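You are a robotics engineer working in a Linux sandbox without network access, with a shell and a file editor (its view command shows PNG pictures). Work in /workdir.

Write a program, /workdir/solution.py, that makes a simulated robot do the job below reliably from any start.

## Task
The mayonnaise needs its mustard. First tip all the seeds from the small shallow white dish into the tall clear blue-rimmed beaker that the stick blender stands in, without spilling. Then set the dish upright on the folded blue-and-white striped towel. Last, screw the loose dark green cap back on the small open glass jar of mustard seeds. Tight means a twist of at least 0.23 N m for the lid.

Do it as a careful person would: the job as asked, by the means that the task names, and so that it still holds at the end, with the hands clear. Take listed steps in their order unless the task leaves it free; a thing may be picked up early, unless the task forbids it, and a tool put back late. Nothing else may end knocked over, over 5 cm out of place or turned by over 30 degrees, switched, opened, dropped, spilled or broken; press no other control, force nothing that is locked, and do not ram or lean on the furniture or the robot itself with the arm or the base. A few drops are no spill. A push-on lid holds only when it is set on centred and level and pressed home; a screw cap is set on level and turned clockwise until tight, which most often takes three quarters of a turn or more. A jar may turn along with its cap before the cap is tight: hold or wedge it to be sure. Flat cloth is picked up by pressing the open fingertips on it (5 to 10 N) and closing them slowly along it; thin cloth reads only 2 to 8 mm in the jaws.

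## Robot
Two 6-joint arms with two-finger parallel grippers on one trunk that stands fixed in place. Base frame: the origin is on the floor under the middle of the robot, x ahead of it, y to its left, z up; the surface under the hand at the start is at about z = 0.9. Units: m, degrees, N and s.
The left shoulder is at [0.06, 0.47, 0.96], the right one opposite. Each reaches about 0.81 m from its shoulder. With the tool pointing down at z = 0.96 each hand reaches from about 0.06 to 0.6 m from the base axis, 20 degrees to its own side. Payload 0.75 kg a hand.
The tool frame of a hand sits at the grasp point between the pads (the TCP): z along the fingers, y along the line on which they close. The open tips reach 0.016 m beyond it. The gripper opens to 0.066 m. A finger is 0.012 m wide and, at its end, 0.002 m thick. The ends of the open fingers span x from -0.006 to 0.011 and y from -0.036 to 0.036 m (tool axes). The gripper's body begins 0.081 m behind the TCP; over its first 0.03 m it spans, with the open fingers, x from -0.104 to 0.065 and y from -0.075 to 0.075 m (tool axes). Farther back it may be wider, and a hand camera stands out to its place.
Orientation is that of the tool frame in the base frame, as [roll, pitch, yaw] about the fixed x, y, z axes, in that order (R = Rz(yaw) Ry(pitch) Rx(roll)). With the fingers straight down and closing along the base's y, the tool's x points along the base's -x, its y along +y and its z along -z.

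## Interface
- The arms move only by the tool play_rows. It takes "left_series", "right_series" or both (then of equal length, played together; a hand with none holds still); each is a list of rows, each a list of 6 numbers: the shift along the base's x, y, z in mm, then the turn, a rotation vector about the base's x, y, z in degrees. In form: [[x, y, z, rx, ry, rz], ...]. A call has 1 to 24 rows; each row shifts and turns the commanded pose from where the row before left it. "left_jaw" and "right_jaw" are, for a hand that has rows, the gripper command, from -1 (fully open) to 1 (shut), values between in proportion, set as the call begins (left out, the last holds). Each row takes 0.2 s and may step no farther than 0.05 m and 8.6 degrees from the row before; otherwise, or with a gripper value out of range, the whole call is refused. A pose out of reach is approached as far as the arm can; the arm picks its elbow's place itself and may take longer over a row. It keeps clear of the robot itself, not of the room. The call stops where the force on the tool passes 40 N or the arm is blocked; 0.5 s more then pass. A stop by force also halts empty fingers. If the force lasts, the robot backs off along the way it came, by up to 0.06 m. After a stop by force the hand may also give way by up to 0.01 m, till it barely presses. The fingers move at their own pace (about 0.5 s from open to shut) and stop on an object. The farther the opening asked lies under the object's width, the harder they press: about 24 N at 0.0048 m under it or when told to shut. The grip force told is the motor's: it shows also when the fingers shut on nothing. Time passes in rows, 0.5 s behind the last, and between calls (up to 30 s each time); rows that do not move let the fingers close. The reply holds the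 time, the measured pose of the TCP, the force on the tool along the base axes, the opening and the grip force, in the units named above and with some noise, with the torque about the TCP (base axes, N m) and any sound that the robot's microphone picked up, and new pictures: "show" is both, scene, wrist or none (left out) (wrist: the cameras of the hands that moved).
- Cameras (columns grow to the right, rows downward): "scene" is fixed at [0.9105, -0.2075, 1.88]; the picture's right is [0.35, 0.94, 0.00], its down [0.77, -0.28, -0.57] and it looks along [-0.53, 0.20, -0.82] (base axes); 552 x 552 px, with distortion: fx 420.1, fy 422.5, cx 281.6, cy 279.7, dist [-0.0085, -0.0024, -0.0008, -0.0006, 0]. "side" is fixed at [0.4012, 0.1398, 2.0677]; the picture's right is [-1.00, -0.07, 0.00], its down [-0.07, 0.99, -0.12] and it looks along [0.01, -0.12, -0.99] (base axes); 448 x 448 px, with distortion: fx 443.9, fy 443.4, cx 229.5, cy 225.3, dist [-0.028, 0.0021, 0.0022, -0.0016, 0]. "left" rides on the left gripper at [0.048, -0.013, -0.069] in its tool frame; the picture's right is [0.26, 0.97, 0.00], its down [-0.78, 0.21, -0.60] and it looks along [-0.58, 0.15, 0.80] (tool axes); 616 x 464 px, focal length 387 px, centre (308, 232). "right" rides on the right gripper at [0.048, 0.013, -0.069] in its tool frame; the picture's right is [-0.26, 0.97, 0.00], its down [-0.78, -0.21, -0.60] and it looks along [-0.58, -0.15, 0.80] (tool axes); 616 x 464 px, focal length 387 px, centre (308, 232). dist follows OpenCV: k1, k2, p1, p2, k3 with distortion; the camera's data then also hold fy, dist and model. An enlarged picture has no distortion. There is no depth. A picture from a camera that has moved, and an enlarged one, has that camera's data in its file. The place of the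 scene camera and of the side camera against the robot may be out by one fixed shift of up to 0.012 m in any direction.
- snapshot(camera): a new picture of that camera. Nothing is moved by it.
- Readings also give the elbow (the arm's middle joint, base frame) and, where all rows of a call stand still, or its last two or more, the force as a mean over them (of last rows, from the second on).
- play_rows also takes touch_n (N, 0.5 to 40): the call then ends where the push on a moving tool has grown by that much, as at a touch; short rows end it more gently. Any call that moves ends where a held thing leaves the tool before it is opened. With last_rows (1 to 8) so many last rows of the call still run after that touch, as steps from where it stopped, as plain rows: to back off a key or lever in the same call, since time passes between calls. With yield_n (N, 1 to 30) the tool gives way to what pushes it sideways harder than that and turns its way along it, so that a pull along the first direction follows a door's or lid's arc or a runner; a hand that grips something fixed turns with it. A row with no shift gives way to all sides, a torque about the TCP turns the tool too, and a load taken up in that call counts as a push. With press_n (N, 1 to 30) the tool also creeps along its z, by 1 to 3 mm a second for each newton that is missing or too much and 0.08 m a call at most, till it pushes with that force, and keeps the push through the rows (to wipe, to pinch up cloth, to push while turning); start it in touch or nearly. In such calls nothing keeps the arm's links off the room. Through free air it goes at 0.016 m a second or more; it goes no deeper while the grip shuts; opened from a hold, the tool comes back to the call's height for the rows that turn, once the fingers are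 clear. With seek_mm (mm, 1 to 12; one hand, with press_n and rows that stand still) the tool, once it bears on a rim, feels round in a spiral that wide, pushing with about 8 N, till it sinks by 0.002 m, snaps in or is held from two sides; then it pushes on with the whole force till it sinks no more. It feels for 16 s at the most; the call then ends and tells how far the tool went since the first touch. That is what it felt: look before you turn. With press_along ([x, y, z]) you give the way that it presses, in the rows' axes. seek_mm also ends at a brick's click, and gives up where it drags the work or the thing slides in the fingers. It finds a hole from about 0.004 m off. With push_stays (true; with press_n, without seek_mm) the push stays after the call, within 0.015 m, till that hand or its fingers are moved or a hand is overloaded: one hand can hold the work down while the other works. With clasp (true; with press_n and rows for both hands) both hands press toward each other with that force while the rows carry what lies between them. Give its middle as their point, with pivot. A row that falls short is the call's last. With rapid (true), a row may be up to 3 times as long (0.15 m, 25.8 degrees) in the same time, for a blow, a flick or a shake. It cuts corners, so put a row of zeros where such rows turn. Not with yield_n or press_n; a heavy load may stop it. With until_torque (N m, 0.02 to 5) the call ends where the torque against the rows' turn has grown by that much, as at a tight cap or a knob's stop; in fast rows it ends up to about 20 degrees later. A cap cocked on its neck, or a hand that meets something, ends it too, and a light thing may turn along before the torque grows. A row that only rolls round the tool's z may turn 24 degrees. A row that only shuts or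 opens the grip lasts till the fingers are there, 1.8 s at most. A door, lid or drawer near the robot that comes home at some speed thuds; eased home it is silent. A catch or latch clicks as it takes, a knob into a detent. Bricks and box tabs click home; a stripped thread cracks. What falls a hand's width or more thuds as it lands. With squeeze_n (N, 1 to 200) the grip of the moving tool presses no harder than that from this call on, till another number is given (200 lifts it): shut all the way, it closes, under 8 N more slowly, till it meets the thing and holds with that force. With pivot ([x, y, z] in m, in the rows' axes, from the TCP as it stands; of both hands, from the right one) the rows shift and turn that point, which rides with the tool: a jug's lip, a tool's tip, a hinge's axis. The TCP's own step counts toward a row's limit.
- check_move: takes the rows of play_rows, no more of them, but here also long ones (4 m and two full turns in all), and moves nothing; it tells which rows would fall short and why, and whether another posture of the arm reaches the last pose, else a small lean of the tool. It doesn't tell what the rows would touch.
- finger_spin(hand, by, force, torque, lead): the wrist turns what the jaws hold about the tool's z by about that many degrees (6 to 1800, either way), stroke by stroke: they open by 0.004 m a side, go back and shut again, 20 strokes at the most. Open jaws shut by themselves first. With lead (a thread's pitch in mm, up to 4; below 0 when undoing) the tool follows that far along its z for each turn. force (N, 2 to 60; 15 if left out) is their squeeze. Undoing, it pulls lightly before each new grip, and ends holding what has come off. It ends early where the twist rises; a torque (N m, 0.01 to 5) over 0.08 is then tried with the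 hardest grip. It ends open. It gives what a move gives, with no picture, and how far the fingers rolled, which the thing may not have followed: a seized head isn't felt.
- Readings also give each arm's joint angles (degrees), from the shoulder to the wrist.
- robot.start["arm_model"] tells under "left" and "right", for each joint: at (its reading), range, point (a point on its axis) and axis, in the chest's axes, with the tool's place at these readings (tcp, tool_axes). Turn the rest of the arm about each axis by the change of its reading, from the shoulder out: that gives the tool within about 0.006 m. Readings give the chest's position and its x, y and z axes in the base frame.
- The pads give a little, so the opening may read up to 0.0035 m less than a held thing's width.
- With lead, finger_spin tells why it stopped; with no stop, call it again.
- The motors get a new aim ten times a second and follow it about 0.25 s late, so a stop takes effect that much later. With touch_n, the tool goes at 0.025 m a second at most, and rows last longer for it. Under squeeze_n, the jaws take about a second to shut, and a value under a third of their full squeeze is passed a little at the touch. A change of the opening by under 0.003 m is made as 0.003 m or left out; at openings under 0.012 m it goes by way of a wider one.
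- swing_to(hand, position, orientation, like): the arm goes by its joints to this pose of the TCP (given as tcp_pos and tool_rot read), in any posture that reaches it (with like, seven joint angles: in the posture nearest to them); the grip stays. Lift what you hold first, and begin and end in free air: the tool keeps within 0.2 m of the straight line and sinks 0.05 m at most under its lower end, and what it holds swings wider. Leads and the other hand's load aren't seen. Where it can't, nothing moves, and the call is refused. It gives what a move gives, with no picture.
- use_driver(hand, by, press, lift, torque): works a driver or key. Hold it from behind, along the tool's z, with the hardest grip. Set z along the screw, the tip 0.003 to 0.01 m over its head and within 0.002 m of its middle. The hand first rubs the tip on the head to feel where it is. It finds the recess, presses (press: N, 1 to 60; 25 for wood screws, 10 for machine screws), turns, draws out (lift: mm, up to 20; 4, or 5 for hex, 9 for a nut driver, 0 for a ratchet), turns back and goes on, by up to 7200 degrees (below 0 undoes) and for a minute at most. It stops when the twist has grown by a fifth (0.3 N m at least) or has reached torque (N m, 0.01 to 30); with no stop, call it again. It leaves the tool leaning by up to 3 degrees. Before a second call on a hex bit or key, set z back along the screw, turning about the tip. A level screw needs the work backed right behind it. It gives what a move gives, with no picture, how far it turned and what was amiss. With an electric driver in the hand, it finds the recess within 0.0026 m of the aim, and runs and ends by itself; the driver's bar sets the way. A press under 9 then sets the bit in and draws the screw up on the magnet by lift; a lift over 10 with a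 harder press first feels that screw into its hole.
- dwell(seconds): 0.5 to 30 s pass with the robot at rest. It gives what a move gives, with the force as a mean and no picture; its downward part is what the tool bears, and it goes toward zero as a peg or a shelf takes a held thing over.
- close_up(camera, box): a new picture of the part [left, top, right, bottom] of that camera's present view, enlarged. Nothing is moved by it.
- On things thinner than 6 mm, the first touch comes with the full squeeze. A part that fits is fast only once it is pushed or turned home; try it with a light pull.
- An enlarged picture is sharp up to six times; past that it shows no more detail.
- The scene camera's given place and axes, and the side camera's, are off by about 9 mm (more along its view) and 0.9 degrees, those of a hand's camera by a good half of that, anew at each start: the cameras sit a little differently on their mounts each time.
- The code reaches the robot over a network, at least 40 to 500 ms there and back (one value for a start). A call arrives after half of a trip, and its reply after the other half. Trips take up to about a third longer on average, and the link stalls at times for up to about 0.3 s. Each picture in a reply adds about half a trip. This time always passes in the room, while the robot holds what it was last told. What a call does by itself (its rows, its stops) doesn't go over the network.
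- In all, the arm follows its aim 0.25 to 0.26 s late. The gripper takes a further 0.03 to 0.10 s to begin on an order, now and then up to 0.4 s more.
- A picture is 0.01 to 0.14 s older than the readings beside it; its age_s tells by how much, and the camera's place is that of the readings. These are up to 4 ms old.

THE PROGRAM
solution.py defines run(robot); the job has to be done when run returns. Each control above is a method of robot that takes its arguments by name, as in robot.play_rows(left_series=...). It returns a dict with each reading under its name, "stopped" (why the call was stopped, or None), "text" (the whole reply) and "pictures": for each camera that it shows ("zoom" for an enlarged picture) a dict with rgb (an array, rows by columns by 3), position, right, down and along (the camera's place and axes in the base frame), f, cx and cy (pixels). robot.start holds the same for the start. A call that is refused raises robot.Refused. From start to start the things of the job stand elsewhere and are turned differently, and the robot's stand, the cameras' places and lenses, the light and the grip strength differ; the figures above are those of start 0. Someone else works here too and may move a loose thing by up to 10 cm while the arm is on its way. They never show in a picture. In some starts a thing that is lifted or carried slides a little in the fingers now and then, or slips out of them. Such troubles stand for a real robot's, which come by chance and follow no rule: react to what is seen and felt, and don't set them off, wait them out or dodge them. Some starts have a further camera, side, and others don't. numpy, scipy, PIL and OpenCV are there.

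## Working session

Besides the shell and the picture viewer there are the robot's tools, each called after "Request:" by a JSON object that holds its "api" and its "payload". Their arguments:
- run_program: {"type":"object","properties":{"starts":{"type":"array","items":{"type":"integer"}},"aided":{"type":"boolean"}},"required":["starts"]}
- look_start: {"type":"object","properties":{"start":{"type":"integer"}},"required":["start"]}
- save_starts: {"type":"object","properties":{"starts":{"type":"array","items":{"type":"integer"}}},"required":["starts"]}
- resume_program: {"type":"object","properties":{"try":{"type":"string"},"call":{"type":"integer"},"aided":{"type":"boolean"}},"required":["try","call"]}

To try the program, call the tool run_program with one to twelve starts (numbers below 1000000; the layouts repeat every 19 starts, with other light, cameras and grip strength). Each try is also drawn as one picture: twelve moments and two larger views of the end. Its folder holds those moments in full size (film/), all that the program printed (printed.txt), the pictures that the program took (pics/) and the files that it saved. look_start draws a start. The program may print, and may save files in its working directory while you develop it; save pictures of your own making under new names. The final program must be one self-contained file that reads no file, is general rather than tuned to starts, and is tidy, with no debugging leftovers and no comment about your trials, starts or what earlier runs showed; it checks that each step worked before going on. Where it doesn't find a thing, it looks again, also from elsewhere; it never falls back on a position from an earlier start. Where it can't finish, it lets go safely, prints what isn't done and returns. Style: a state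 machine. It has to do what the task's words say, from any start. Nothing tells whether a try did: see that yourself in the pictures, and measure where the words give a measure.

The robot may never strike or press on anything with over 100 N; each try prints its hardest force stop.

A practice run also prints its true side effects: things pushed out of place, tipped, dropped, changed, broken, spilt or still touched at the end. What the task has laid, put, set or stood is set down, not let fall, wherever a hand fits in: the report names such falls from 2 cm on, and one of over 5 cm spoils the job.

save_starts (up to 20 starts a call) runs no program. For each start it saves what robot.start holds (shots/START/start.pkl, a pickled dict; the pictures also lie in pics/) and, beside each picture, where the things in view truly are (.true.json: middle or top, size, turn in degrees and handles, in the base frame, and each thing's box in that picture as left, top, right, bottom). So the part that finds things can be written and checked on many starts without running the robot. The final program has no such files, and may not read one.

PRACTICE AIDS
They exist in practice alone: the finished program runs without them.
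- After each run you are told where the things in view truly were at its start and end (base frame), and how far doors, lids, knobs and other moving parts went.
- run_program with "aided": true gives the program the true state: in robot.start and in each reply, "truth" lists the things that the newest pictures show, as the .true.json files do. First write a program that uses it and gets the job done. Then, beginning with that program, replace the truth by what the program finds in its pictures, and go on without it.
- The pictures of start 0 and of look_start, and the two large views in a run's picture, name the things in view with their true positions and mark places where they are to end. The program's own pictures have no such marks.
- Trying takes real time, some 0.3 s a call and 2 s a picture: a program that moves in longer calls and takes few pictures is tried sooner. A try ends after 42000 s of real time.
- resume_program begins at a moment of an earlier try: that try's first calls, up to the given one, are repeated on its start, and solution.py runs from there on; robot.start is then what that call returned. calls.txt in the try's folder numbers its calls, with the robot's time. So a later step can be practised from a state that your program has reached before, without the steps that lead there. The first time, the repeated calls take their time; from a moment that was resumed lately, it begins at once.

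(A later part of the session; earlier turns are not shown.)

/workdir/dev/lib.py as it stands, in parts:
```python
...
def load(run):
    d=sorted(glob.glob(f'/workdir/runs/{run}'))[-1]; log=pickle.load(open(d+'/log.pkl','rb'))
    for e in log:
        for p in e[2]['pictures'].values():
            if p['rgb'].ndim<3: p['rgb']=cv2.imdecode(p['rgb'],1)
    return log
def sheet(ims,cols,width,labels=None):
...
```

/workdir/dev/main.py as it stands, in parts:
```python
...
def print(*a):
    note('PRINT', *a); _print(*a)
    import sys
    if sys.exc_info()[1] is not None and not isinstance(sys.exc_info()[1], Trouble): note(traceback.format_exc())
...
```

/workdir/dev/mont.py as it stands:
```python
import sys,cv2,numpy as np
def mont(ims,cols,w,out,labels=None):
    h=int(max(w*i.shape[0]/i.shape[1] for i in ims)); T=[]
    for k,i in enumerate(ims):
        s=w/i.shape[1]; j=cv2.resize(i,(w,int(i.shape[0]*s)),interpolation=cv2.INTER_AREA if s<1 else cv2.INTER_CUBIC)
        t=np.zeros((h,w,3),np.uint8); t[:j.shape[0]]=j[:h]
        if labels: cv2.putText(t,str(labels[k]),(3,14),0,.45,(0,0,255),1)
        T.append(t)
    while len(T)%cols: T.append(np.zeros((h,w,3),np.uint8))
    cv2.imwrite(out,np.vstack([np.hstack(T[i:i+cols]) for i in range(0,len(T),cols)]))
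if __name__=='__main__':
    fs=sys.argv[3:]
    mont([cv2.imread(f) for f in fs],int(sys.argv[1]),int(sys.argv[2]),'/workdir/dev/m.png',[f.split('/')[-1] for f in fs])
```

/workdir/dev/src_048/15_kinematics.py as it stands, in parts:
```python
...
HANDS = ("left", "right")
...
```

View /workdir/runs/048_start89/film.png

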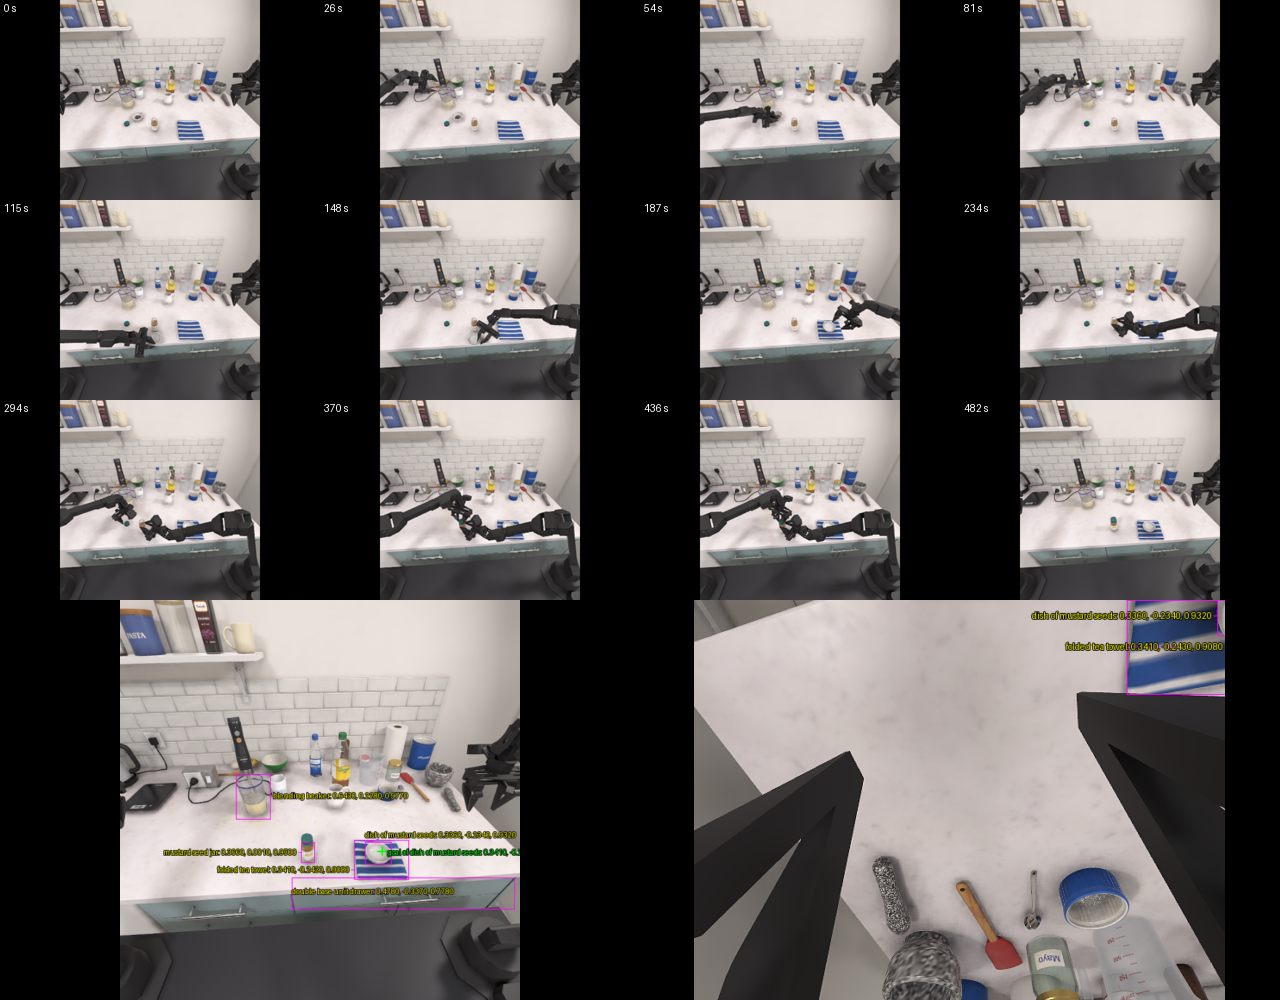

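Request:
{"api": "run_program", "payload": {"starts": [97,98,99,100,101,102,103,104,105,106]}}

```text
start 97: the program ran to its end; ended at 340 s after 220 calls; force stops 0; side effects: none; picture: runs/049_start97/film.png
truly, at the start (base frame, m): dish of mustard seeds middle [0.464, 0.113, 0.915], turned -144.0 degrees; blending beaker middle [0.643, 0.278, 0.977], turned -90.0 degrees; folded tea towel middle [0.41, -0.136, 0.908], turned -145.0 degrees; mustard seed jar middle [0.338, 0.052, 0.95], turned 164.0 degrees; lid middle [0.42, 0.25, 0.909], turned -90.0 degrees; top drawer middle [0.479, 0.365, 0.78], slid to 0.0 (shut 0.0, open 0.475); blender turbo key middle [0.695, 0.296, 1.203], slid to -0.0 (shut 0.0, open 0.002); blender shaft middle [0.67, 0.287, 1.0], turned -70.0 degrees; blender on key middle [0.701, 0.298, 1.227], slid to -0.0 (shut 0.0, open 0.002); pestle middle [0.63, -0.62, 0.919], turned -10.0 degrees; stick blender middle [0.719, 0.304, 1.171], turned -70.0 degrees
truly, at the end (base frame, m): dish of mustard seeds middle [0.402, -0.128, 0.932], turned -120.0 degrees; blending beaker middle [0.643, 0.278, 0.977], turned -90.0 degrees; folded tea towel middle [0.41, -0.136, 0.908], turned -145.0 degrees; mustard seed jar middle [0.336, 0.069, 0.95], turned 166.0 degrees; blender turbo key middle [0.695, 0.296, 1.203], slid to -0.0 (shut 0.0, open 0.002); top drawer middle [0.479, 0.365, 0.78], slid to 0.0 (shut 0.0, open 0.475); lid middle [0.336, 0.069, 0.995], turned 98.0 degrees; blender on key middle [0.701, 0.298, 1.227], slid to -0.0 (shut 0.0, open 0.002); pestle middle [0.63, -0.62, 0.919], turned -10.0 degrees; blender shaft middle [0.67, 0.287, 1.0], turned -70.0 degrees; stick blender middle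 [0.719, 0.304, 1.171], turned -70.0 degrees
truly, parts that move: top drawer slides from 0 (shut) to 475 (open) mm: 0 at the start, 0 to 0 on the way, 0 at the end; blender turbo key slides from 0 (shut) to 2 (open) mm: -0 at the start, -0 to -0 on the way, -0 at the end; blender on key slides from 0 (shut) to 2 (open) mm: -0 at the start, -0 to -0 on the way, -0 at the end; speed dial turns from 0 (shut) to 160 (open) degrees: 0 at the start, 0 to 0 on the way, 0 at the end; socket switch turns from -9 (shut) to 9 (open) degrees: 9 at the start, 9 to 9 on the way, 9 at the end; second drawer slides from 0 (shut) to 475 (open) mm: 0 at the start, 0 to 0 on the way, 0 at the end; double base unit drawer slides from 0 (shut) to 475 (open) mm: 0 at the start, 0 to 0 on the way, 0 at the end; third drawer slides from 0 (shut) to 475 (open) mm: 0 at the start, 0 to 0 on the way, 0 at the end
The cap is tightened with 0.38 N m; it has turned by 263 degrees and sunk by 3.1 mm.
Done: tipping all the seeds into the beaker.
Done: setting the dish on the towel.
Done: screwing the cap tight.

start 98: the program ran to its end; ended at 377 s after 230 calls; force stops 0; side effects: none; picture: runs/049_start98/film.png
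truly, at the start (base frame, m): dish of mustard seeds middle [0.478, 0.094, 0.915], turned -9.0 degrees; blending beaker middle [0.643, 0.278, 0.977], turned -90.0 degrees; folded tea towel middle [0.337, -0.087, 0.908], turned 43.0 degrees; mustard seed jar middle [0.334, 0.106, 0.95], turned 172.0 degrees; lid middle [0.42, 0.25, 0.909], turned -90.0 degrees; top drawer middle [0.479, 0.365, 0.78], slid to 0.0 (shut 0.0, open 0.475); blender turbo key middle [0.695, 0.296, 1.203], slid to -0.0 (shut 0.0, open 0.002); blender shaft middle [0.67, 0.287, 1.0], turned -70.0 degrees; blender on key middle [0.701, 0.298, 1.227], slid to -0.0 (shut 0.0, open 0.002); stick blender middle [0.719, 0.304, 1.171], turned -70.0 degrees; pestle middle [0.63, -0.62, 0.919], turned -10.0 degrees
truly, at the end (base frame, m): dish of mustard seeds middle [0.335, -0.083, 0.932], turned -3.0 degrees; blending beaker middle [0.643, 0.278, 0.977], turned -90.0 degrees; folded tea towel middle [0.337, -0.087, 0.908], turned 43.0 degrees; mustard seed jar middle [0.333, 0.105, 0.95], turned 172.0 degrees; lid middle [0.333, 0.105, 0.995], turned 113.0 degrees; blender turbo key middle [0.695, 0.296, 1.203], slid to -0.0 (shut 0.0, open 0.002); top drawer middle [0.479, 0.365, 0.78], slid to 0.0 (shut 0.0, open 0.475); blender on key middle [0.701, 0.298, 1.227], slid to -0.0 (shut 0.0, open 0.002); blender shaft middle [0.67, 0.287, 1.0], turned -70.0 degrees; pestle middle [0.63, -0.62, 0.919], turned -10.0 degrees; stick blender middle [0.719, 0.304, 1.171], turned -70.0 degrees
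truly, parts that move: top drawer slides from 0 (shut) to 475 (open) mm: 0 at the start, 0 to 0 on the way, 0 at the end; blender turbo key slides from 0 (shut) to 2 (open) mm: -0 at the start, -0 to -0 on the way, -0 at the end; blender on key slides from 0 (shut) to 2 (open) mm: -0 at the start, -0 to -0 on the way, -0 at the end; speed dial turns from 0 (shut) to 160 (open) degrees: 0 at the start, 0 to 0 on the way, 0 at the end; socket switch turns from -9 (shut) to 9 (open) degrees: 9 at the start, 9 to 9 on the way, 9 at the end; second drawer slides from 0 (shut) to 475 (open) mm: 0 at the start, 0 to 0 on the way, 0 at the end; double base unit drawer slides from 0 (shut) to 475 (open) mm: 0 at the start, 0 to 0 on the way, 0 at the end; third drawer slides from 0 (shut) to 475 (open) mm: 0 at the start, 0 to 0 on the way, 0 at the end
The cap is tightened with 0.40 N m; it has turned by 263 degrees and sunk by 2.5 mm.
Done: tipping all the seeds into the beaker.
Done: setting the dish on the towel.
Done: screwing the cap tight.

start 99: the program ran to its end; ended at 585 s after 293 calls; force stops 0; side effects: none; picture: runs/049_start99/film.png
truly, at the start (base frame, m): dish of mustard seeds middle [0.44, 0.02, 0.915], turned 179.0 degrees; blending beaker middle [0.643, 0.228, 0.977], turned -90.0 degrees; folded tea towel middle [0.401, -0.237, 0.908], turned -152.0 degrees; mustard seed jar middle [0.484, 0.153, 0.95], turned -161.0 degrees; lid middle [0.42, 0.2, 0.909], turned -90.0 degrees; top drawer middle [0.479, 0.315, 0.78], slid to 0.0 (shut 0.0, open 0.475)
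truly, at the end (base frame, m): dish of mustard seeds middle [0.402, -0.236, 0.932], turned 165.0 degrees; blending beaker middle [0.643, 0.228, 0.977], turned -90.0 degrees; folded tea towel middle [0.401, -0.237, 0.908], turned -152.0 degrees; mustard seed jar middle [0.49, 0.159, 0.95], turned -167.0 degrees; lid middle [0.49, 0.159, 0.995], turned 106.0 degrees; double base unit drawer middle [0.478, -0.337, 0.778], slid to 0.0 (shut 0.0, open 0.475)
truly, parts that move: top drawer slides from 0 (shut) to 475 (open) mm: 0 at the start, 0 to 0 on the way, 0 at the end; blender turbo key slides from 0 (shut) to 2 (open) mm: -0 at the start, -0 to -0 on the way, -0 at the end; blender on key slides from 0 (shut) to 2 (open) mm: -0 at the start, -0 to -0 on the way, -0 at the end; speed dial turns from 0 (shut) to 160 (open) degrees: 0 at the start, 0 to 0 on the way, 0 at the end; socket switch turns from -9 (shut) to 9 (open) degrees: 9 at the start, 9 to 9 on the way, 9 at the end; second drawer slides from 0 (shut) to 475 (open) mm: 0 at the start, 0 to 0 on the way, 0 at the end; double base unit drawer slides from 0 (shut) to 475 (open) mm: 0 at the start, 0 to 0 on the way, 0 at the end; third drawer slides from 0 (shut) to 475 (open) mm: 0 at the start, 0 to 0 on the way, 0 at the end
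The cap is tightened with 0.37 N m; it has turned by 261 degrees and sunk by 2.9 mm.
Done: tipping all the seeds into the beaker.
Done: setting the dish on the towel.
Done: screwing the cap tight.

start 100: the program ran to its end; ended at 567 s after 321 calls; force stops 0; side effects: none; picture: runs/049_start100/film.png
truly, at the start (base frame, m): dish of mustard seeds middle [0.5, 0.12, 0.915], turned -90.0 degrees; blending beaker middle [0.643, 0.278, 0.977], turned -90.0 degrees; folded tea towel middle [0.419, -0.163, 0.908], turned -63.0 degrees; mustard seed jar middle [0.412, 0.105, 0.95], turned 64.0 degrees; lid middle [0.42, 0.25, 0.909], turned -90.0 degrees; top drawer middle [0.479, 0.365, 0.78], slid to 0.0 (shut 0.0, open 0.475); blender turbo key middle [0.695, 0.296, 1.203], slid to -0.0 (shut 0.0, open 0.002); blender shaft middle [0.67, 0.287, 1.0], turned -70.0 degrees; pestle middle [0.63, -0.62, 0.919], turned -10.0 degrees; blender on key middle [0.701, 0.298, 1.227], slid to -0.0 (shut 0.0, open 0.002); stick blender middle [0.719, 0.304, 1.171], turned -70.0 degrees
truly, at the end (base frame, m): dish of mustard seeds middle [0.421, -0.169, 0.932], turned -70.0 degrees; blending beaker middle [0.643, 0.278, 0.977], turned -90.0 degrees; folded tea towel middle [0.419, -0.163, 0.908], turned -63.0 degrees; mustard seed jar middle [0.412, 0.107, 0.95], turned 68.0 degrees; lid middle [0.412, 0.107, 0.995], turned 110.0 degrees; blender turbo key middle [0.695, 0.296, 1.203], slid to -0.0 (shut 0.0, open 0.002); top drawer middle [0.479, 0.365, 0.78], slid to 0.0 (shut 0.0, open 0.475); pestle middle [0.63, -0.62, 0.919], turned -10.0 degrees; blender on key middle [0.701, 0.298, 1.227], slid to -0.0 (shut 0.0, open 0.002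); blender shaft middle [0.67, 0.287, 1.0], turned -70.0 degrees; stick blender middle [0.719, 0.304, 1.171], turned -70.0 degrees
truly, parts that move: top drawer slides from 0 (shut) to 475 (open) mm: 0 at the start, 0 to 0 on the way, 0 at the end; blender turbo key slides from 0 (shut) to 2 (open) mm: -0 at the start, -0 to -0 on the way, -0 at the end; blender on key slides from 0 (shut) to 2 (open) mm: -0 at the start, -0 to -0 on the way, -0 at the end; speed dial turns from 0 (shut) to 160 (open) degrees: 0 at the start, 0 to 0 on the way, 0 at the end; socket switch turns from -9 (shut) to 9 (open) degrees: 9 at the start, 9 to 9 on the way, 9 at the end; double base unit drawer slides from 0 (shut) to 475 (open) mm: 0 at the start, 0 to 0 on the way, 0 at the end
CARRY_DISH: the dish has slipped in the fingers
The cap is tightened with 0.37 N m; it has turned by 262 degrees and sunk by 2.9 mm.
Done: tipping all the seeds into the beaker.
Done: setting the dish on the towel.
Done: screwing the cap tight.

start 101: the program ran to its end; ended at 497 s after 243 calls; force stops 0; side effects: none; picture: runs/049_start101/film.png
truly, at the start (base frame, m): dish of mustard seeds middle [0.449, 0.107, 0.915], turned 160.0 degrees; blending beaker middle [0.643, 0.278, 0.977], turned -90.0 degrees; folded tea towel middle [0.393, -0.179, 0.908], turned -15.0 degrees; mustard seed jar middle [0.337, 0.205, 0.95], turned 151.0 degrees; lid middle [0.42, 0.25, 0.909], turned -90.0 degrees; top drawer middle [0.479, 0.365, 0.78], slid to 0.0 (shut 0.0, open 0.475); blender turbo key middle [0.695, 0.296, 1.203], slid to -0.0 (shut 0.0, open 0.002); blender shaft middle [0.67, 0.287, 1.0], turned -70.0 degrees; blender on key middle [0.701, 0.298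, 1.227], slid to -0.0 (shut 0.0, open 0.002); stick blender middle [0.719, 0.304, 1.171], turned -70.0 degrees; pestle middle [0.63, -0.62, 0.919], turned -10.0 degrees
truly, at the end (base frame, m): dish of mustard seeds middle [0.397, -0.183, 0.932], turned 140.0 degrees; blending beaker middle [0.643, 0.278, 0.977], turned -90.0 degrees; folded tea towel middle [0.394, -0.179, 0.908], turned -15.0 degrees; mustard seed jar middle [0.336, 0.205, 0.95], turned 146.0 degrees; lid middle [0.336, 0.205, 0.995], turned 105.0 degrees; blender turbo key middle [0.695, 0.296, 1.203], slid to -0.0 (shut 0.0, open 0.002); top drawer middle [0.479, 0.365, 0.78], slid to 0.0 (shut 0.0, open 0.475); blender shaft middle [0.67, 0.287, 1.0], turned -70.0 degrees; blender on key middle [0.701, 0.298, 1.227], slid to -0.0 (shut 0.0, open 0.002); stick blender middle [0.719, 0.304, 1.171], turned -70.0 degrees
truly, parts that move: top drawer slides from 0 (shut) to 475 (open) mm: 0 at the start, 0 to 0 on the way, 0 at the end; blender turbo key slides from 0 (shut) to 2 (open) mm: -0 at the start, -0 to -0 on the way, -0 at the end; blender on key slides from 0 (shut) to 2 (open) mm: -0 at the start, -0 to -0 on the way, -0 at the end; speed dial turns from 0 (shut) to 160 (open) degrees: 0 at the start, 0 to 0 on the way, 0 at the end; socket switch turns from -9 (shut) to 9 (open) degrees: 9 at the start, 9 to 9 on the way, 9 at the end; second drawer slides from 0 (shut) to 475 (open) mm: 0 at the start, 0 to 0 on the way, 0 at the end; double base unit drawer slides from 0 (shut) to 475 (open) mm: 0 at the start, 0 to 0 on the way, 0 at the end; third drawer slides from 0 (shut) to 475 (open) mm: 0 at the start, 0 to 0 on the way, 0 at the end
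The cap is tightened with 0.38 N m; it has turned by 265 degrees and sunk by 2.8 mm.
Done: tipping all the seeds into the beaker.
Done: setting the dish on the towel.
Done: screwing the cap tight.

start 102: the program ran to its end; ended at 387 s after 215 calls; force stops 0; side effects: none; picture: runs/049_start102/film.png
truly, at the start (base frame, m): dish of mustard seeds middle [0.441, 0.069, 0.915], turned -88.0 degrees; blending beaker middle [0.643, 0.228, 0.977], turned -90.0 degrees; folded tea towel middle [0.417, -0.156, 0.908], turned -96.0 degrees; mustard seed jar middle [0.281, 0.176, 0.95], turned 67.0 degrees; lid middle [0.42, 0.2, 0.909], turned -90.0 degrees; double base unit drawer middle [0.478, -0.337, 0.778], slid to 0.0 (shut 0.0, open 0.475); top drawer middle [0.479, 0.315, 0.78], slid to 0.0 (shut 0.0, open 0.475)
truly, at the end (base frame, m): dish of mustard seeds middle [0.407, -0.131, 0.932], turned -53.0 degrees; blending beaker middle [0.643, 0.228, 0.977], turned -90.0 degrees; folded tea towel middle [0.417, -0.156, 0.908], turned -96.0 degrees; mustard seed jar middle [0.278, 0.176, 0.95], turned 65.0 degrees; lid middle [0.278, 0.176, 0.995], turned 43.0 degrees; double base unit drawer middle [0.478, -0.337, 0.778], slid to 0.0 (shut 0.0, open 0.475)
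truly, parts that move: double base unit drawer slides from 0 (shut) to 475 (open) mm: 0 at the start, 0 to 0 on the way, 0 at the end; top drawer slides from 0 (shut) to 475 (open) mm: 0 at the start, 0 to 0 on the way, 0 at the end; blender turbo key slides from 0 (shut) to 2 (open) mm: -0 at the start, -0 to -0 on the way, -0 at the end; blender on key slides from 0 (shut) to 2 (open) mm: -0 at the start, -0 to -0 on the way, -0 at the end; speed dial turns from 0 (shut) to 160 (open) degrees: 0 at the start, 0 to 0 on the way, 0 at the end; socket switch turns from -9 (shut) to 9 (open) degrees: 9 at the start, 9 to 9 on the way, 9 at the end; second drawer slides from 0 (shut) to 475 (open) mm: 0 at the start, 0 to 0 on the way, 0 at the end
The cap is tightened with 0.36 N m; it has turned by 319 degrees and sunk by 2.3 mm.
Done: tipping all the seeds into the beaker.
Done: setting the dish on the towel.
Done: screwing the cap tight.

start 103: the program ran to its end; ended at 377 s after 206 calls; force stops 0; side effects: none; picture: runs/049_start103/film.png
truly, at the start (base frame, m): dish of mustard seeds middle [0.493, 0.084, 0.915], turned 0.0 degrees; blending beaker middle [0.643, 0.228, 0.977], turned -90.0 degrees; folded tea towel middle [0.375, -0.107, 0.908], turned 155.0 degrees; mustard seed jar middle [0.337, 0.128, 0.95], turned 21.0 degrees; lid middle [0.42, 0.2, 0.909], turned -90.0 degrees; double base unit drawer middle [0.478, -0.337, 0.778], slid to 0.0 (shut 0.0, open 0.475); top drawer middle [0.479, 0.315, 0.78], slid to 0.0 (shut 0.0, open 0.475)
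truly, at the end (base frame, m): dish of mustard seeds middle [0.374, -0.103, 0.932], turned 7.0 degrees; blending beaker middle [0.643, 0.228, 0.977], turned -90.0 degrees; folded tea towel middle [0.375, -0.107, 0.908], turned 156.0 degrees; mustard seed jar middle [0.334, 0.13, 0.95], turned 20.0 degrees; lid middle [0.334, 0.13, 0.995], turned 89.0 degrees; double base unit drawer middle [0.478, -0.337, 0.778], slid to 0.0 (shut 0.0, open 0.475)
truly, parts that move: double base unit drawer slides from 0 (shut) to 475 (open) mm: 0 at the start, 0 to 0 on the way, 0 at the end; top drawer slides from 0 (shut) to 475 (open) mm: 0 at the start, 0 to 0 on the way, 0 at the end; blender turbo key slides from 0 (shut) to 2 (open) mm: -0 at the start, -0 to -0 on the way, -0 at the end; blender on key slides from 0 (shut) to 2 (open) mm: -0 at the start, -0 to -0 on the way, -0 at the end; speed dial turns from 0 (shut) to 160 (open) degrees: 0 at the start, 0 to 0 on the way, 0 at the end; socket switch turns from -9 (shut) to 9 (open) degrees: 9 at the start, 9 to 9 on the way, 9 at the end; second drawer slides from 0 (shut) to 475 (open) mm: 0 at the start, 0 to 0 on the way, 0 at the end
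The cap is tightened with 0.36 N m; it has turned by 262 degrees and sunk by 2.4 mm.
Done: tipping all the seeds into the beaker.
Done: setting the dish on the towel.
Done: screwing the cap tight.

start 104: the program ran to its end; ended at 358 s after 205 calls; force stops 0; side effects: none; picture: runs/049_start104/film.png
truly, at the start (base frame, m): dish of mustard seeds middle [0.458, 0.095, 0.915], turned 97.0 degrees; blending beaker middle [0.643, 0.278, 0.977], turned -90.0 degrees; folded tea towel middle [0.387, -0.124, 0.908], turned 40.0 degrees; mustard seed jar middle [0.313, 0.206, 0.95], turned 139.0 degrees; lid middle [0.42, 0.25, 0.909], turned -90.0 degrees; top drawer middle [0.479, 0.365, 0.78], slid to 0.0 (shut 0.0, open 0.475); blender turbo key middle [0.695, 0.296, 1.203], slid to -0.0 (shut 0.0, open 0.002); blender shaft middle [0.67, 0.287, 1.0], turned -70.0 degrees; pestle middle [0.63, -0.62, 0.919], turned -10.0 degrees; blender on key middle [0.701, 0.298, 1.227], slid to -0.0 (shut 0.0, open 0.002); stick blender middle [0.719, 0.304, 1.171], turned -70.0 degrees
truly, at the end (base frame, m): dish of mustard seeds middle [0.386, -0.119, 0.932], turned 133.0 degrees; blending beaker middle [0.643, 0.278, 0.977], turned -90.0 degrees; folded tea towel middle [0.387, -0.124, 0.908], turned 39.0 degrees; mustard seed jar middle [0.313, 0.204, 0.95], turned 140.0 degrees; lid middle [0.313, 0.204, 0.995], turned -174.0 degrees; blender turbo key middle [0.695, 0.296, 1.203], slid to -0.0 (shut 0.0, open 0.002); top drawer middle [0.479, 0.365, 0.78], slid to 0.0 (shut 0.0, open 0.475); blender on key middle [0.701, 0.298, 1.227], slid to -0.0 (shut 0.0, open 0.002); blender shaft middle [0.67, 0.287, 1.0], turned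 -70.0 degrees; stick blender middle [0.719, 0.304, 1.171], turned -70.0 degrees
truly, parts that move: top drawer slides from 0 (shut) to 475 (open) mm: 0 at the start, 0 to 0 on the way, 0 at the end; blender turbo key slides from 0 (shut) to 2 (open) mm: -0 at the start, -0 to -0 on the way, -0 at the end; blender on key slides from 0 (shut) to 2 (open) mm: -0 at the start, -0 to -0 on the way, -0 at the end; speed dial turns from 0 (shut) to 160 (open) degrees: 0 at the start, 0 to 0 on the way, 0 at the end; socket switch turns from -9 (shut) to 9 (open) degrees: 9 at the start, 9 to 9 on the way, 9 at the end; second drawer slides from 0 (shut) to 475 (open) mm: 0 at the start, 0 to 0 on the way, 0 at the end; double base unit drawer slides from 0 (shut) to 475 (open) mm: 0 at the start, 0 to 0 on the way, 0 at the end; third drawer slides from 0 (shut) to 475 (open) mm: 0 at the start, 0 to 0 on the way, 0 at the end
The cap is tightened with 0.45 N m; it has turned by 263 degrees and sunk by 2.9 mm.
Done: tipping all the seeds into the beaker.
Done: setting the dish on the towel.
Done: screwing the cap tight.

start 105: the program ran to its end; ended at 380 s after 220 calls; force stops 0; side effects: none; picture: runs/049_start105/film.png
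truly, at the start (base frame, m): dish of mustard seeds middle [0.469, 0.093, 0.915], turned -117.0 degrees; blending beaker middle [0.643, 0.228, 0.977], turned -90.0 degrees; folded tea towel middle [0.48, -0.111, 0.908], turned -177.0 degrees; mustard seed jar middle [0.367, 0.085, 0.95], turned 86.0 degrees; lid middle [0.42, 0.2, 0.909], turned -90.0 degrees; double base unit drawer middle [0.478, -0.337, 0.778], slid to 0.0 (shut 0.0, open 0.475); top drawer middle [0.479, 0.315, 0.78], slid to 0.0 (shut 0.0, open 0.475)
truly, at the end (base frame, m): dish of mustard seeds middle [0.464, -0.098, 0.932], turned -112.0 degrees; blending beaker middle [0.643, 0.228, 0.977], turned -90.0 degrees; folded tea towel middle [0.481, -0.112, 0.908], turned -177.0 degrees; mustard seed jar middle [0.379, 0.097, 0.95], turned 79.0 degrees; lid middle [0.379, 0.097, 0.995], turned 113.0 degrees; double base unit drawer middle [0.478, -0.337, 0.778], slid to 0.0 (shut 0.0, open 0.475)
truly, parts that move: double base unit drawer slides from 0 (shut) to 475 (open) mm: 0 at the start, 0 to 0 on the way, 0 at the end; top drawer slides from 0 (shut) to 475 (open) mm: 0 at the start, 0 to 0 on the way, 0 at the end; blender turbo key slides from 0 (shut) to 2 (open) mm: -0 at the start, -0 to -0 on the way, -0 at the end; blender on key slides from 0 (shut) to 2 (open) mm: -0 at the start, -0 to -0 on the way, -0 at the end; speed dial turns from 0 (shut) to 160 (open) degrees: 0 at the start, 0 to 0 on the way, 0 at the end; socket switch turns from -9 (shut) to 9 (open) degrees: 9 at the start, 9 to 9 on the way, 9 at the end; second drawer slides from 0 (shut) to 475 (open) mm: 0 at the start, 0 to 0 on the way, 0 at the end
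The cap is tightened with 0.37 N m; it has turned by 263 degrees and sunk by 2.4 mm.
Done: tipping all the seeds into the beaker.
Done: setting the dish on the towel.
Done: screwing the cap tight.

start 106: the program ran to its end; ended at 410 s after 236 calls; force stops 0; side effects: none; picture: runs/049_start106/film.png
truly, at the start (base frame, m): dish of mustard seeds middle [0.48, 0.1, 0.915], turned 5.0 degrees; blending beaker middle [0.643, 0.278, 0.977], turned -90.0 degrees; folded tea towel middle [0.466, -0.151, 0.908], turned 6.0 degrees; mustard seed jar middle [0.342, 0.075, 0.95], turned -120.0 degrees; lid middle [0.42, 0.25, 0.909], turned -90.0 degrees; top drawer middle [0.479, 0.365, 0.78], slid to 0.0 (shut 0.0, open 0.475); blender turbo key middle [0.695, 0.296, 1.203], slid to -0.0 (shut 0.0, open 0.002); blender shaft middle [0.67, 0.287, 1.0], turned -70.0 degrees; pestle middle [0.63, -0.62, 0.919], turned -10.0 degrees; blender on key middle [0.701, 0.298, 1.227], slid to -0.0 (shut 0.0, open 0.002); stick blender middle [0.719, 0.304, 1.171], turned -70.0 degrees
truly, at the end (base frame, m): dish of mustard seeds middle [0.459, -0.147, 0.932], turned 2.0 degrees; blending beaker middle [0.643, 0.278, 0.977], turned -90.0 degrees; folded tea towel middle [0.466, -0.151, 0.908], turned 6.0 degrees; mustard seed jar middle [0.346, 0.073, 0.95], turned -122.0 degrees; lid middle [0.346, 0.073, 0.995], turned 81.0 degrees; blender turbo key middle [0.695, 0.296, 1.203], slid to -0.0 (shut 0.0, open 0.002); top drawer middle [0.479, 0.365, 0.78], slid to 0.0 (shut 0.0, open 0.475); blender shaft middle [0.67, 0.287, 1.0], turned -70.0 degrees; blender on key middle [0.701, 0.298, 1.227], slid to -0.0 (shut 0.0, open 0.002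); stick blender middle [0.719, 0.304, 1.171], turned -70.0 degrees
truly, parts that move: top drawer slides from 0 (shut) to 475 (open) mm: 0 at the start, 0 to 0 on the way, 0 at the end; blender turbo key slides from 0 (shut) to 2 (open) mm: -0 at the start, -0 to -0 on the way, -0 at the end; blender on key slides from 0 (shut) to 2 (open) mm: -0 at the start, -0 to -0 on the way, -0 at the end; speed dial turns from 0 (shut) to 160 (open) degrees: 0 at the start, 0 to 0 on the way, 0 at the end; socket switch turns from -9 (shut) to 9 (open) degrees: 9 at the start, 9 to 9 on the way, 9 at the end; second drawer slides from 0 (shut) to 475 (open) mm: 0 at the start, 0 to 0 on the way, 0 at the end; double base unit drawer slides from 0 (shut) to 475 (open) mm: 0 at the start, 0 to 0 on the way, 0 at the end; third drawer slides from 0 (shut) to 475 (open) mm: 0 at the start, 0 to 0 on the way, 0 at the end
The cap is tightened with 0.41 N m; it has turned by 277 degrees and sunk by 3.2 mm.
Done: tipping all the seeds into the beaker.
Done: setting the dish on the towel.
Done: screwing the cap tight.
```

```bash
cd /workdir; md5sum solution.py; ls runs/049_start100; ls runs/049_start100/pics | grep png | tr '\n' ' '; echo; ls runs/049_start100/film; cat runs/049_start100/pics/$(ls runs/049_start100/pics | grep 'left.json' | sed -n 8p); echo; sed -n 40,75p runs/049_start100/calls.txt | cut -c1-130; cat dev/spill.py
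```

```text
00049d54d470237723e9834ba564a30d  solution.py
calls.txt
film
film.png
pics
printed.txt
solution.py
000_left.png 000_right.png 000_scene.png 000_side.png 001_left.png 002_left.png 003_right.png 005_right.png 006_scene.png 007_zoom.png 008_zoom.png 009_side.png 010_zoom.png 011_scene.png 012_zoom.png 013_side.png 014_zoom.png 015_scene.png 016_zoom.png 017_side.png 018_zoom.png 019_scene.png 020_zoom.png 021_side.png 022_zoom.png 023_scene.png 024_side.png 026_left.png 029_left.png 032_left.png 036_left.png 044_left.png 047_left.png 059_left.png 060_scene.png 061_zoom.png 063_left.png 066_left.png 068_left.png 086_left.png 091_left.png 095_left.png 104_left.png 105_scene.png 106_zoom.png 108_left.png 111_left.png 112_left.png 113_scene.png 114_zoom.png 117_left.png 123_left.png 124_left.png 125_left.png 126_scene.png 128_left.png 138_right.png 142_right.png 145_right.png 154_right.png 155_right.png 156_scene.png 159_right.png 160_right.png 161_scene.png 162_side.png 170_right.png 172_scene.png 174_right.png 180_right.png 182_right.png 185_right.png 192_right.png 196_right.png 198_right.png 211_right.png 213_scene.png 214_zoom.png 218_left.png 220_left.png 222_left.png 225_left.png 227_left.png 230_left.png 232_left.png 239_left.png 241_left.png 245_left.png 246_right.png 250_left.png 251_right.png 254_left.png 256_left.png 258_left.png 261_left.png 262_right.png 264_left.png 265_right.png 268_left.png 270_left.png 272_left.png 277_left.png 278_right.png 282_left.png 283_right.png 285_left.png 287_left.png 289_left.png 292_left.png 307_left.png 320_left.png 329_left.png 347_right.png 349_right.png 360_scene.png 361_zoom.png 362_scene.png 
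00_0s.png
01_14s.png
02_50s.png
03_85s.png
04_125s.png
05_173s.png
06_227s.png
07_298s.png
08_395s.png
09_466s.png
10_550s.png
11_567s.png
{"position": [0.454, 0.1501, 1.0502], "right": [-0.9233, 0.3273, -0.2007], "down": [0.3329, 0.9429, 0.0064], "along": [0.1913, -0.0609, -0.9796], "f": 387.2, "cx": 308.0, "cy": 232.0, "age_s": 0.023}
40 54.4 s snapshot
41 56.8 s play_rows
42 58.4 s play_rows
43 60.1 s play_rows
44 62.4 s play_rows
45 64.3 s play_rows
46 66.1 s play_rows
47 68.0 s play_rows
48 70.0 s play_rows
49 70.2 s snapshot
50 71.0 s snapshot
51 71.3 s close_up
52 75.0 s play_rows
53 75.2 s snapshot
54 77.3 s play_rows
55 77.4 s snapshot
56 81.5 s play_rows
57 81.7 s snapshot
58 84.6 s play_rows
59 86.5 s play_rows
60 88.3 s play_rows
61 90.0 s play_rows
62 91.8 s play_rows
63 93.7 s play_rows
64 95.5 s play_rows
65 99.6 s play_rows
66 101.1 s play_rows
67 102.9 s play_rows
68 104.8 s play_rows
69 109.4 s play_rows
70 109.6 s snapshot
71 113.7 s play_rows
72 119.1 s play_rows
73 121.2 s play_rows
74 121.3 s snapshot
75 123.8 s play_rows
exec(open('/workdir/dev/lib.py').read())
import os
ims=[];lab=[]
for d in sorted(glob.glob('/workdir/runs/'+sys.argv[1])):
    log=pickle.load(open(d+'/log.pkl','rb'))
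    e=[e for e in log[-3:] if e[0]=='close_up' and e[1]['camera']=='scene'][-2]
    ims.append(cv2.imdecode(e[2]['pictures']['zoom']['rgb'],1)); lab.append(os.path.basename(d))
sheet(ims,4,400,lab)
```

```bash
cd /workdir && cat > dev/final_check.py <<'E'
exec(open('/workdir/dev/lib.py').read())
import os,shutil
BY={97:.278,98:.278,99:.228,100:.278,101:.278,102:.228,103:.228,104:.278,105:.228,106:.278}
def rd(f): return cv2.imread(f)[...,::-1]
def proj(f,p):
    j=json.load(open(f[:-4]+'.json')); d=np.array(p)-j['position']; z=d@j['along']
    return np.array([d@j['right'],d@j['down']])/z*j['f']+[j['cx'],j['cy']],z
A=[];LA=[];B=[];LB=[]
for s,by in BY.items():
    fs=sorted(glob.glob(f'/workdir/runs/049_start{s}/pics/*.png')); kind=[os.path.basename(f)[4:-4] for f in fs]; num=[int(os.path.basename(f)[:3]) for f in fs]
    k=next(i for i in range(20,len(fs)) if kind[i:i+4]==['left']*3+['scene'] and num[i+3]-num[i]==3)
    zoom=[f for f in fs if 'zoom' in f][-1]
    A+=[rd(fs[k+1]),rd(zoom)[69:485]]; LA+=[f'{s} after pour',f'{s} end']
    c=[]
    for f,kd in zip(fs[k+3:],kind[k+3:]):
        if kd in HANDS:
            u,z=proj(f,[.57,by-.02,.9])
            if z>0 and 100<u[0]<516 and 30<u[1]<400:
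                j=json.load(open(f[:-4]+'.json')); c.append((z/max(j['position'][2]-.9,.01)+3*z+abs(u[0]-308)/150,f))
    best=[f for _,f in sorted(c)][:1]
    sc=[f for f in fs if 'scene' in f][-1]; u,_=proj(sc,[.52,by-.1,.9]); u=u.astype(int)
    crop=cv2.resize(np.ascontiguousarray(rd(sc)[max(u[1]-60,0):u[1]+60,max(u[0]-80,0):u[0]+80]),(616,464),interpolation=cv2.INTER_CUBIC)
    B+=[rd(best[0]) if best else crop*0,crop]; LB+=[f'{s} '+(os.path.basename(best[0]) if best else ''),f'{s} scene end']
sheet(A,4,400,LA); shutil.copy('/workdir/dev/m.png','/workdir/dev/m0.png')
sheet(B,4,450,LB); shutil.copy('/workdir/dev/m.png','/workdir/dev/m1.png')
p='/workdir/runs/049_start100/pics/'
n=['059_left','063_left','068_left','086_left','091_left','112_left']
sheet([rd(p+x+'.png') for x in n],3,560,n)
E
python dev/final_check.py && ls -la dev/m.png dev/m0.png dev/m1.png
```

```text
-rw-r--r-- 1 agent agent 1980778 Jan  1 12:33 dev/m.png
-rw-r--r-- 1 agent agent 3220297 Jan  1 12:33 dev/m0.png
-rw-r--r-- 1 agent agent 3002126 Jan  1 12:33 dev/m1.png
```

View /workdir/dev/m.png

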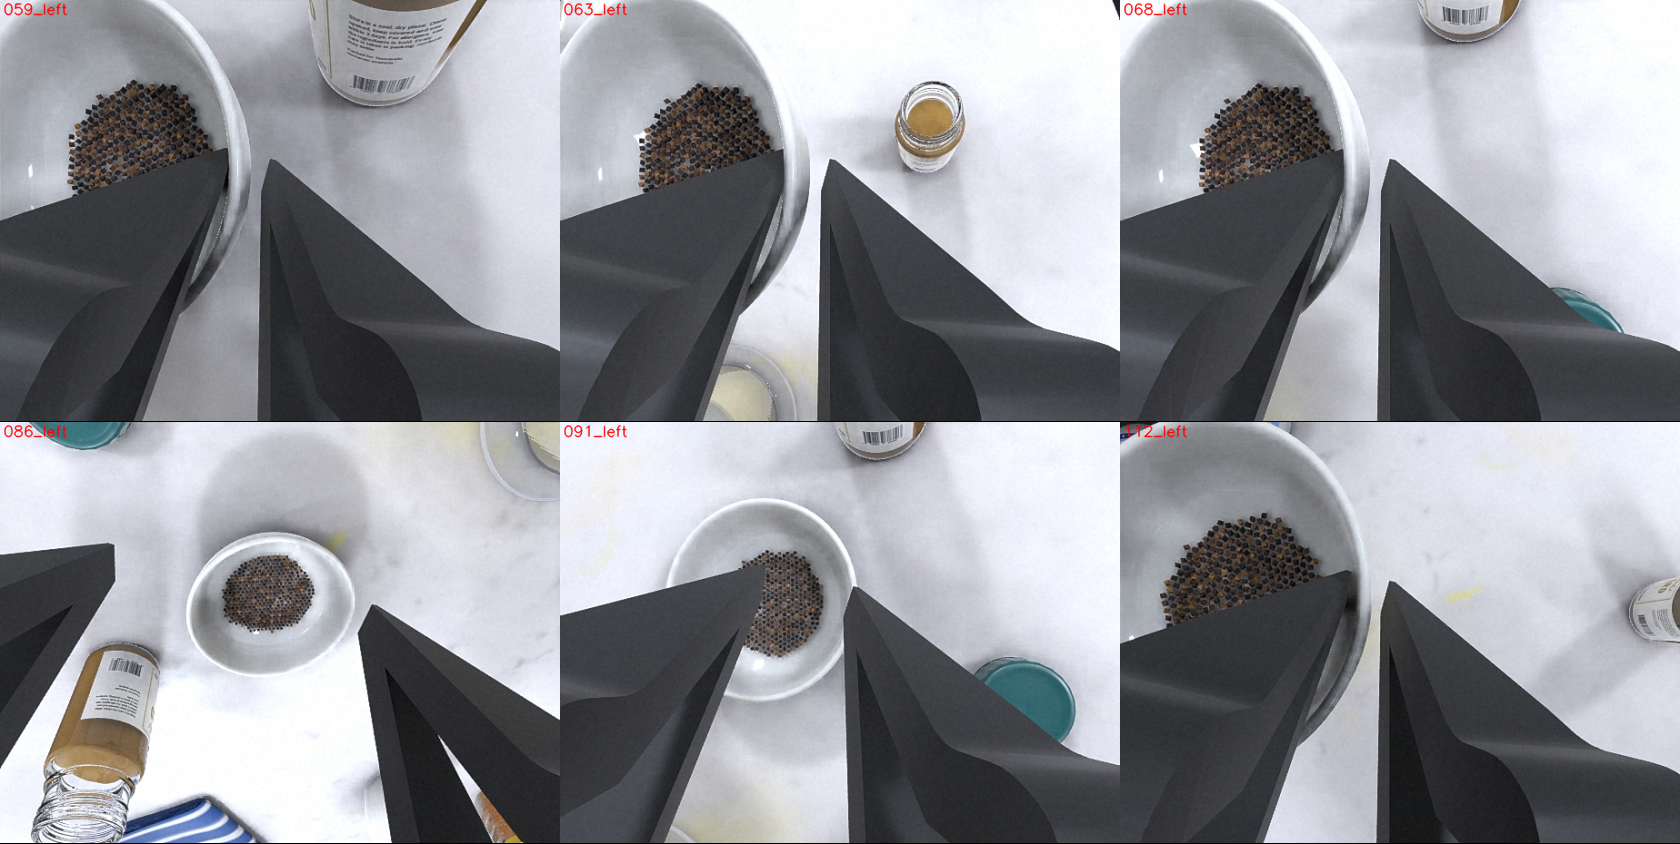

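```bash
cd /workdir && python -c "
import cv2
for n in ('m0','m1'):
    i=cv2.imread(f'dev/{n}.png'); cv2.imwrite(f'dev/{n}.jpg',i,[1,88]); print(i.shape)"; ls -la dev/m?.jpg
```

```text
(1695, 1600, 3)
(1695, 1800, 3)
-rw-r--r-- 1 agent agent 373359 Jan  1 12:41 dev/m0.jpg
-rw-r--r-- 1 agent agent 338224 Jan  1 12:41 dev/m1.jpg
```

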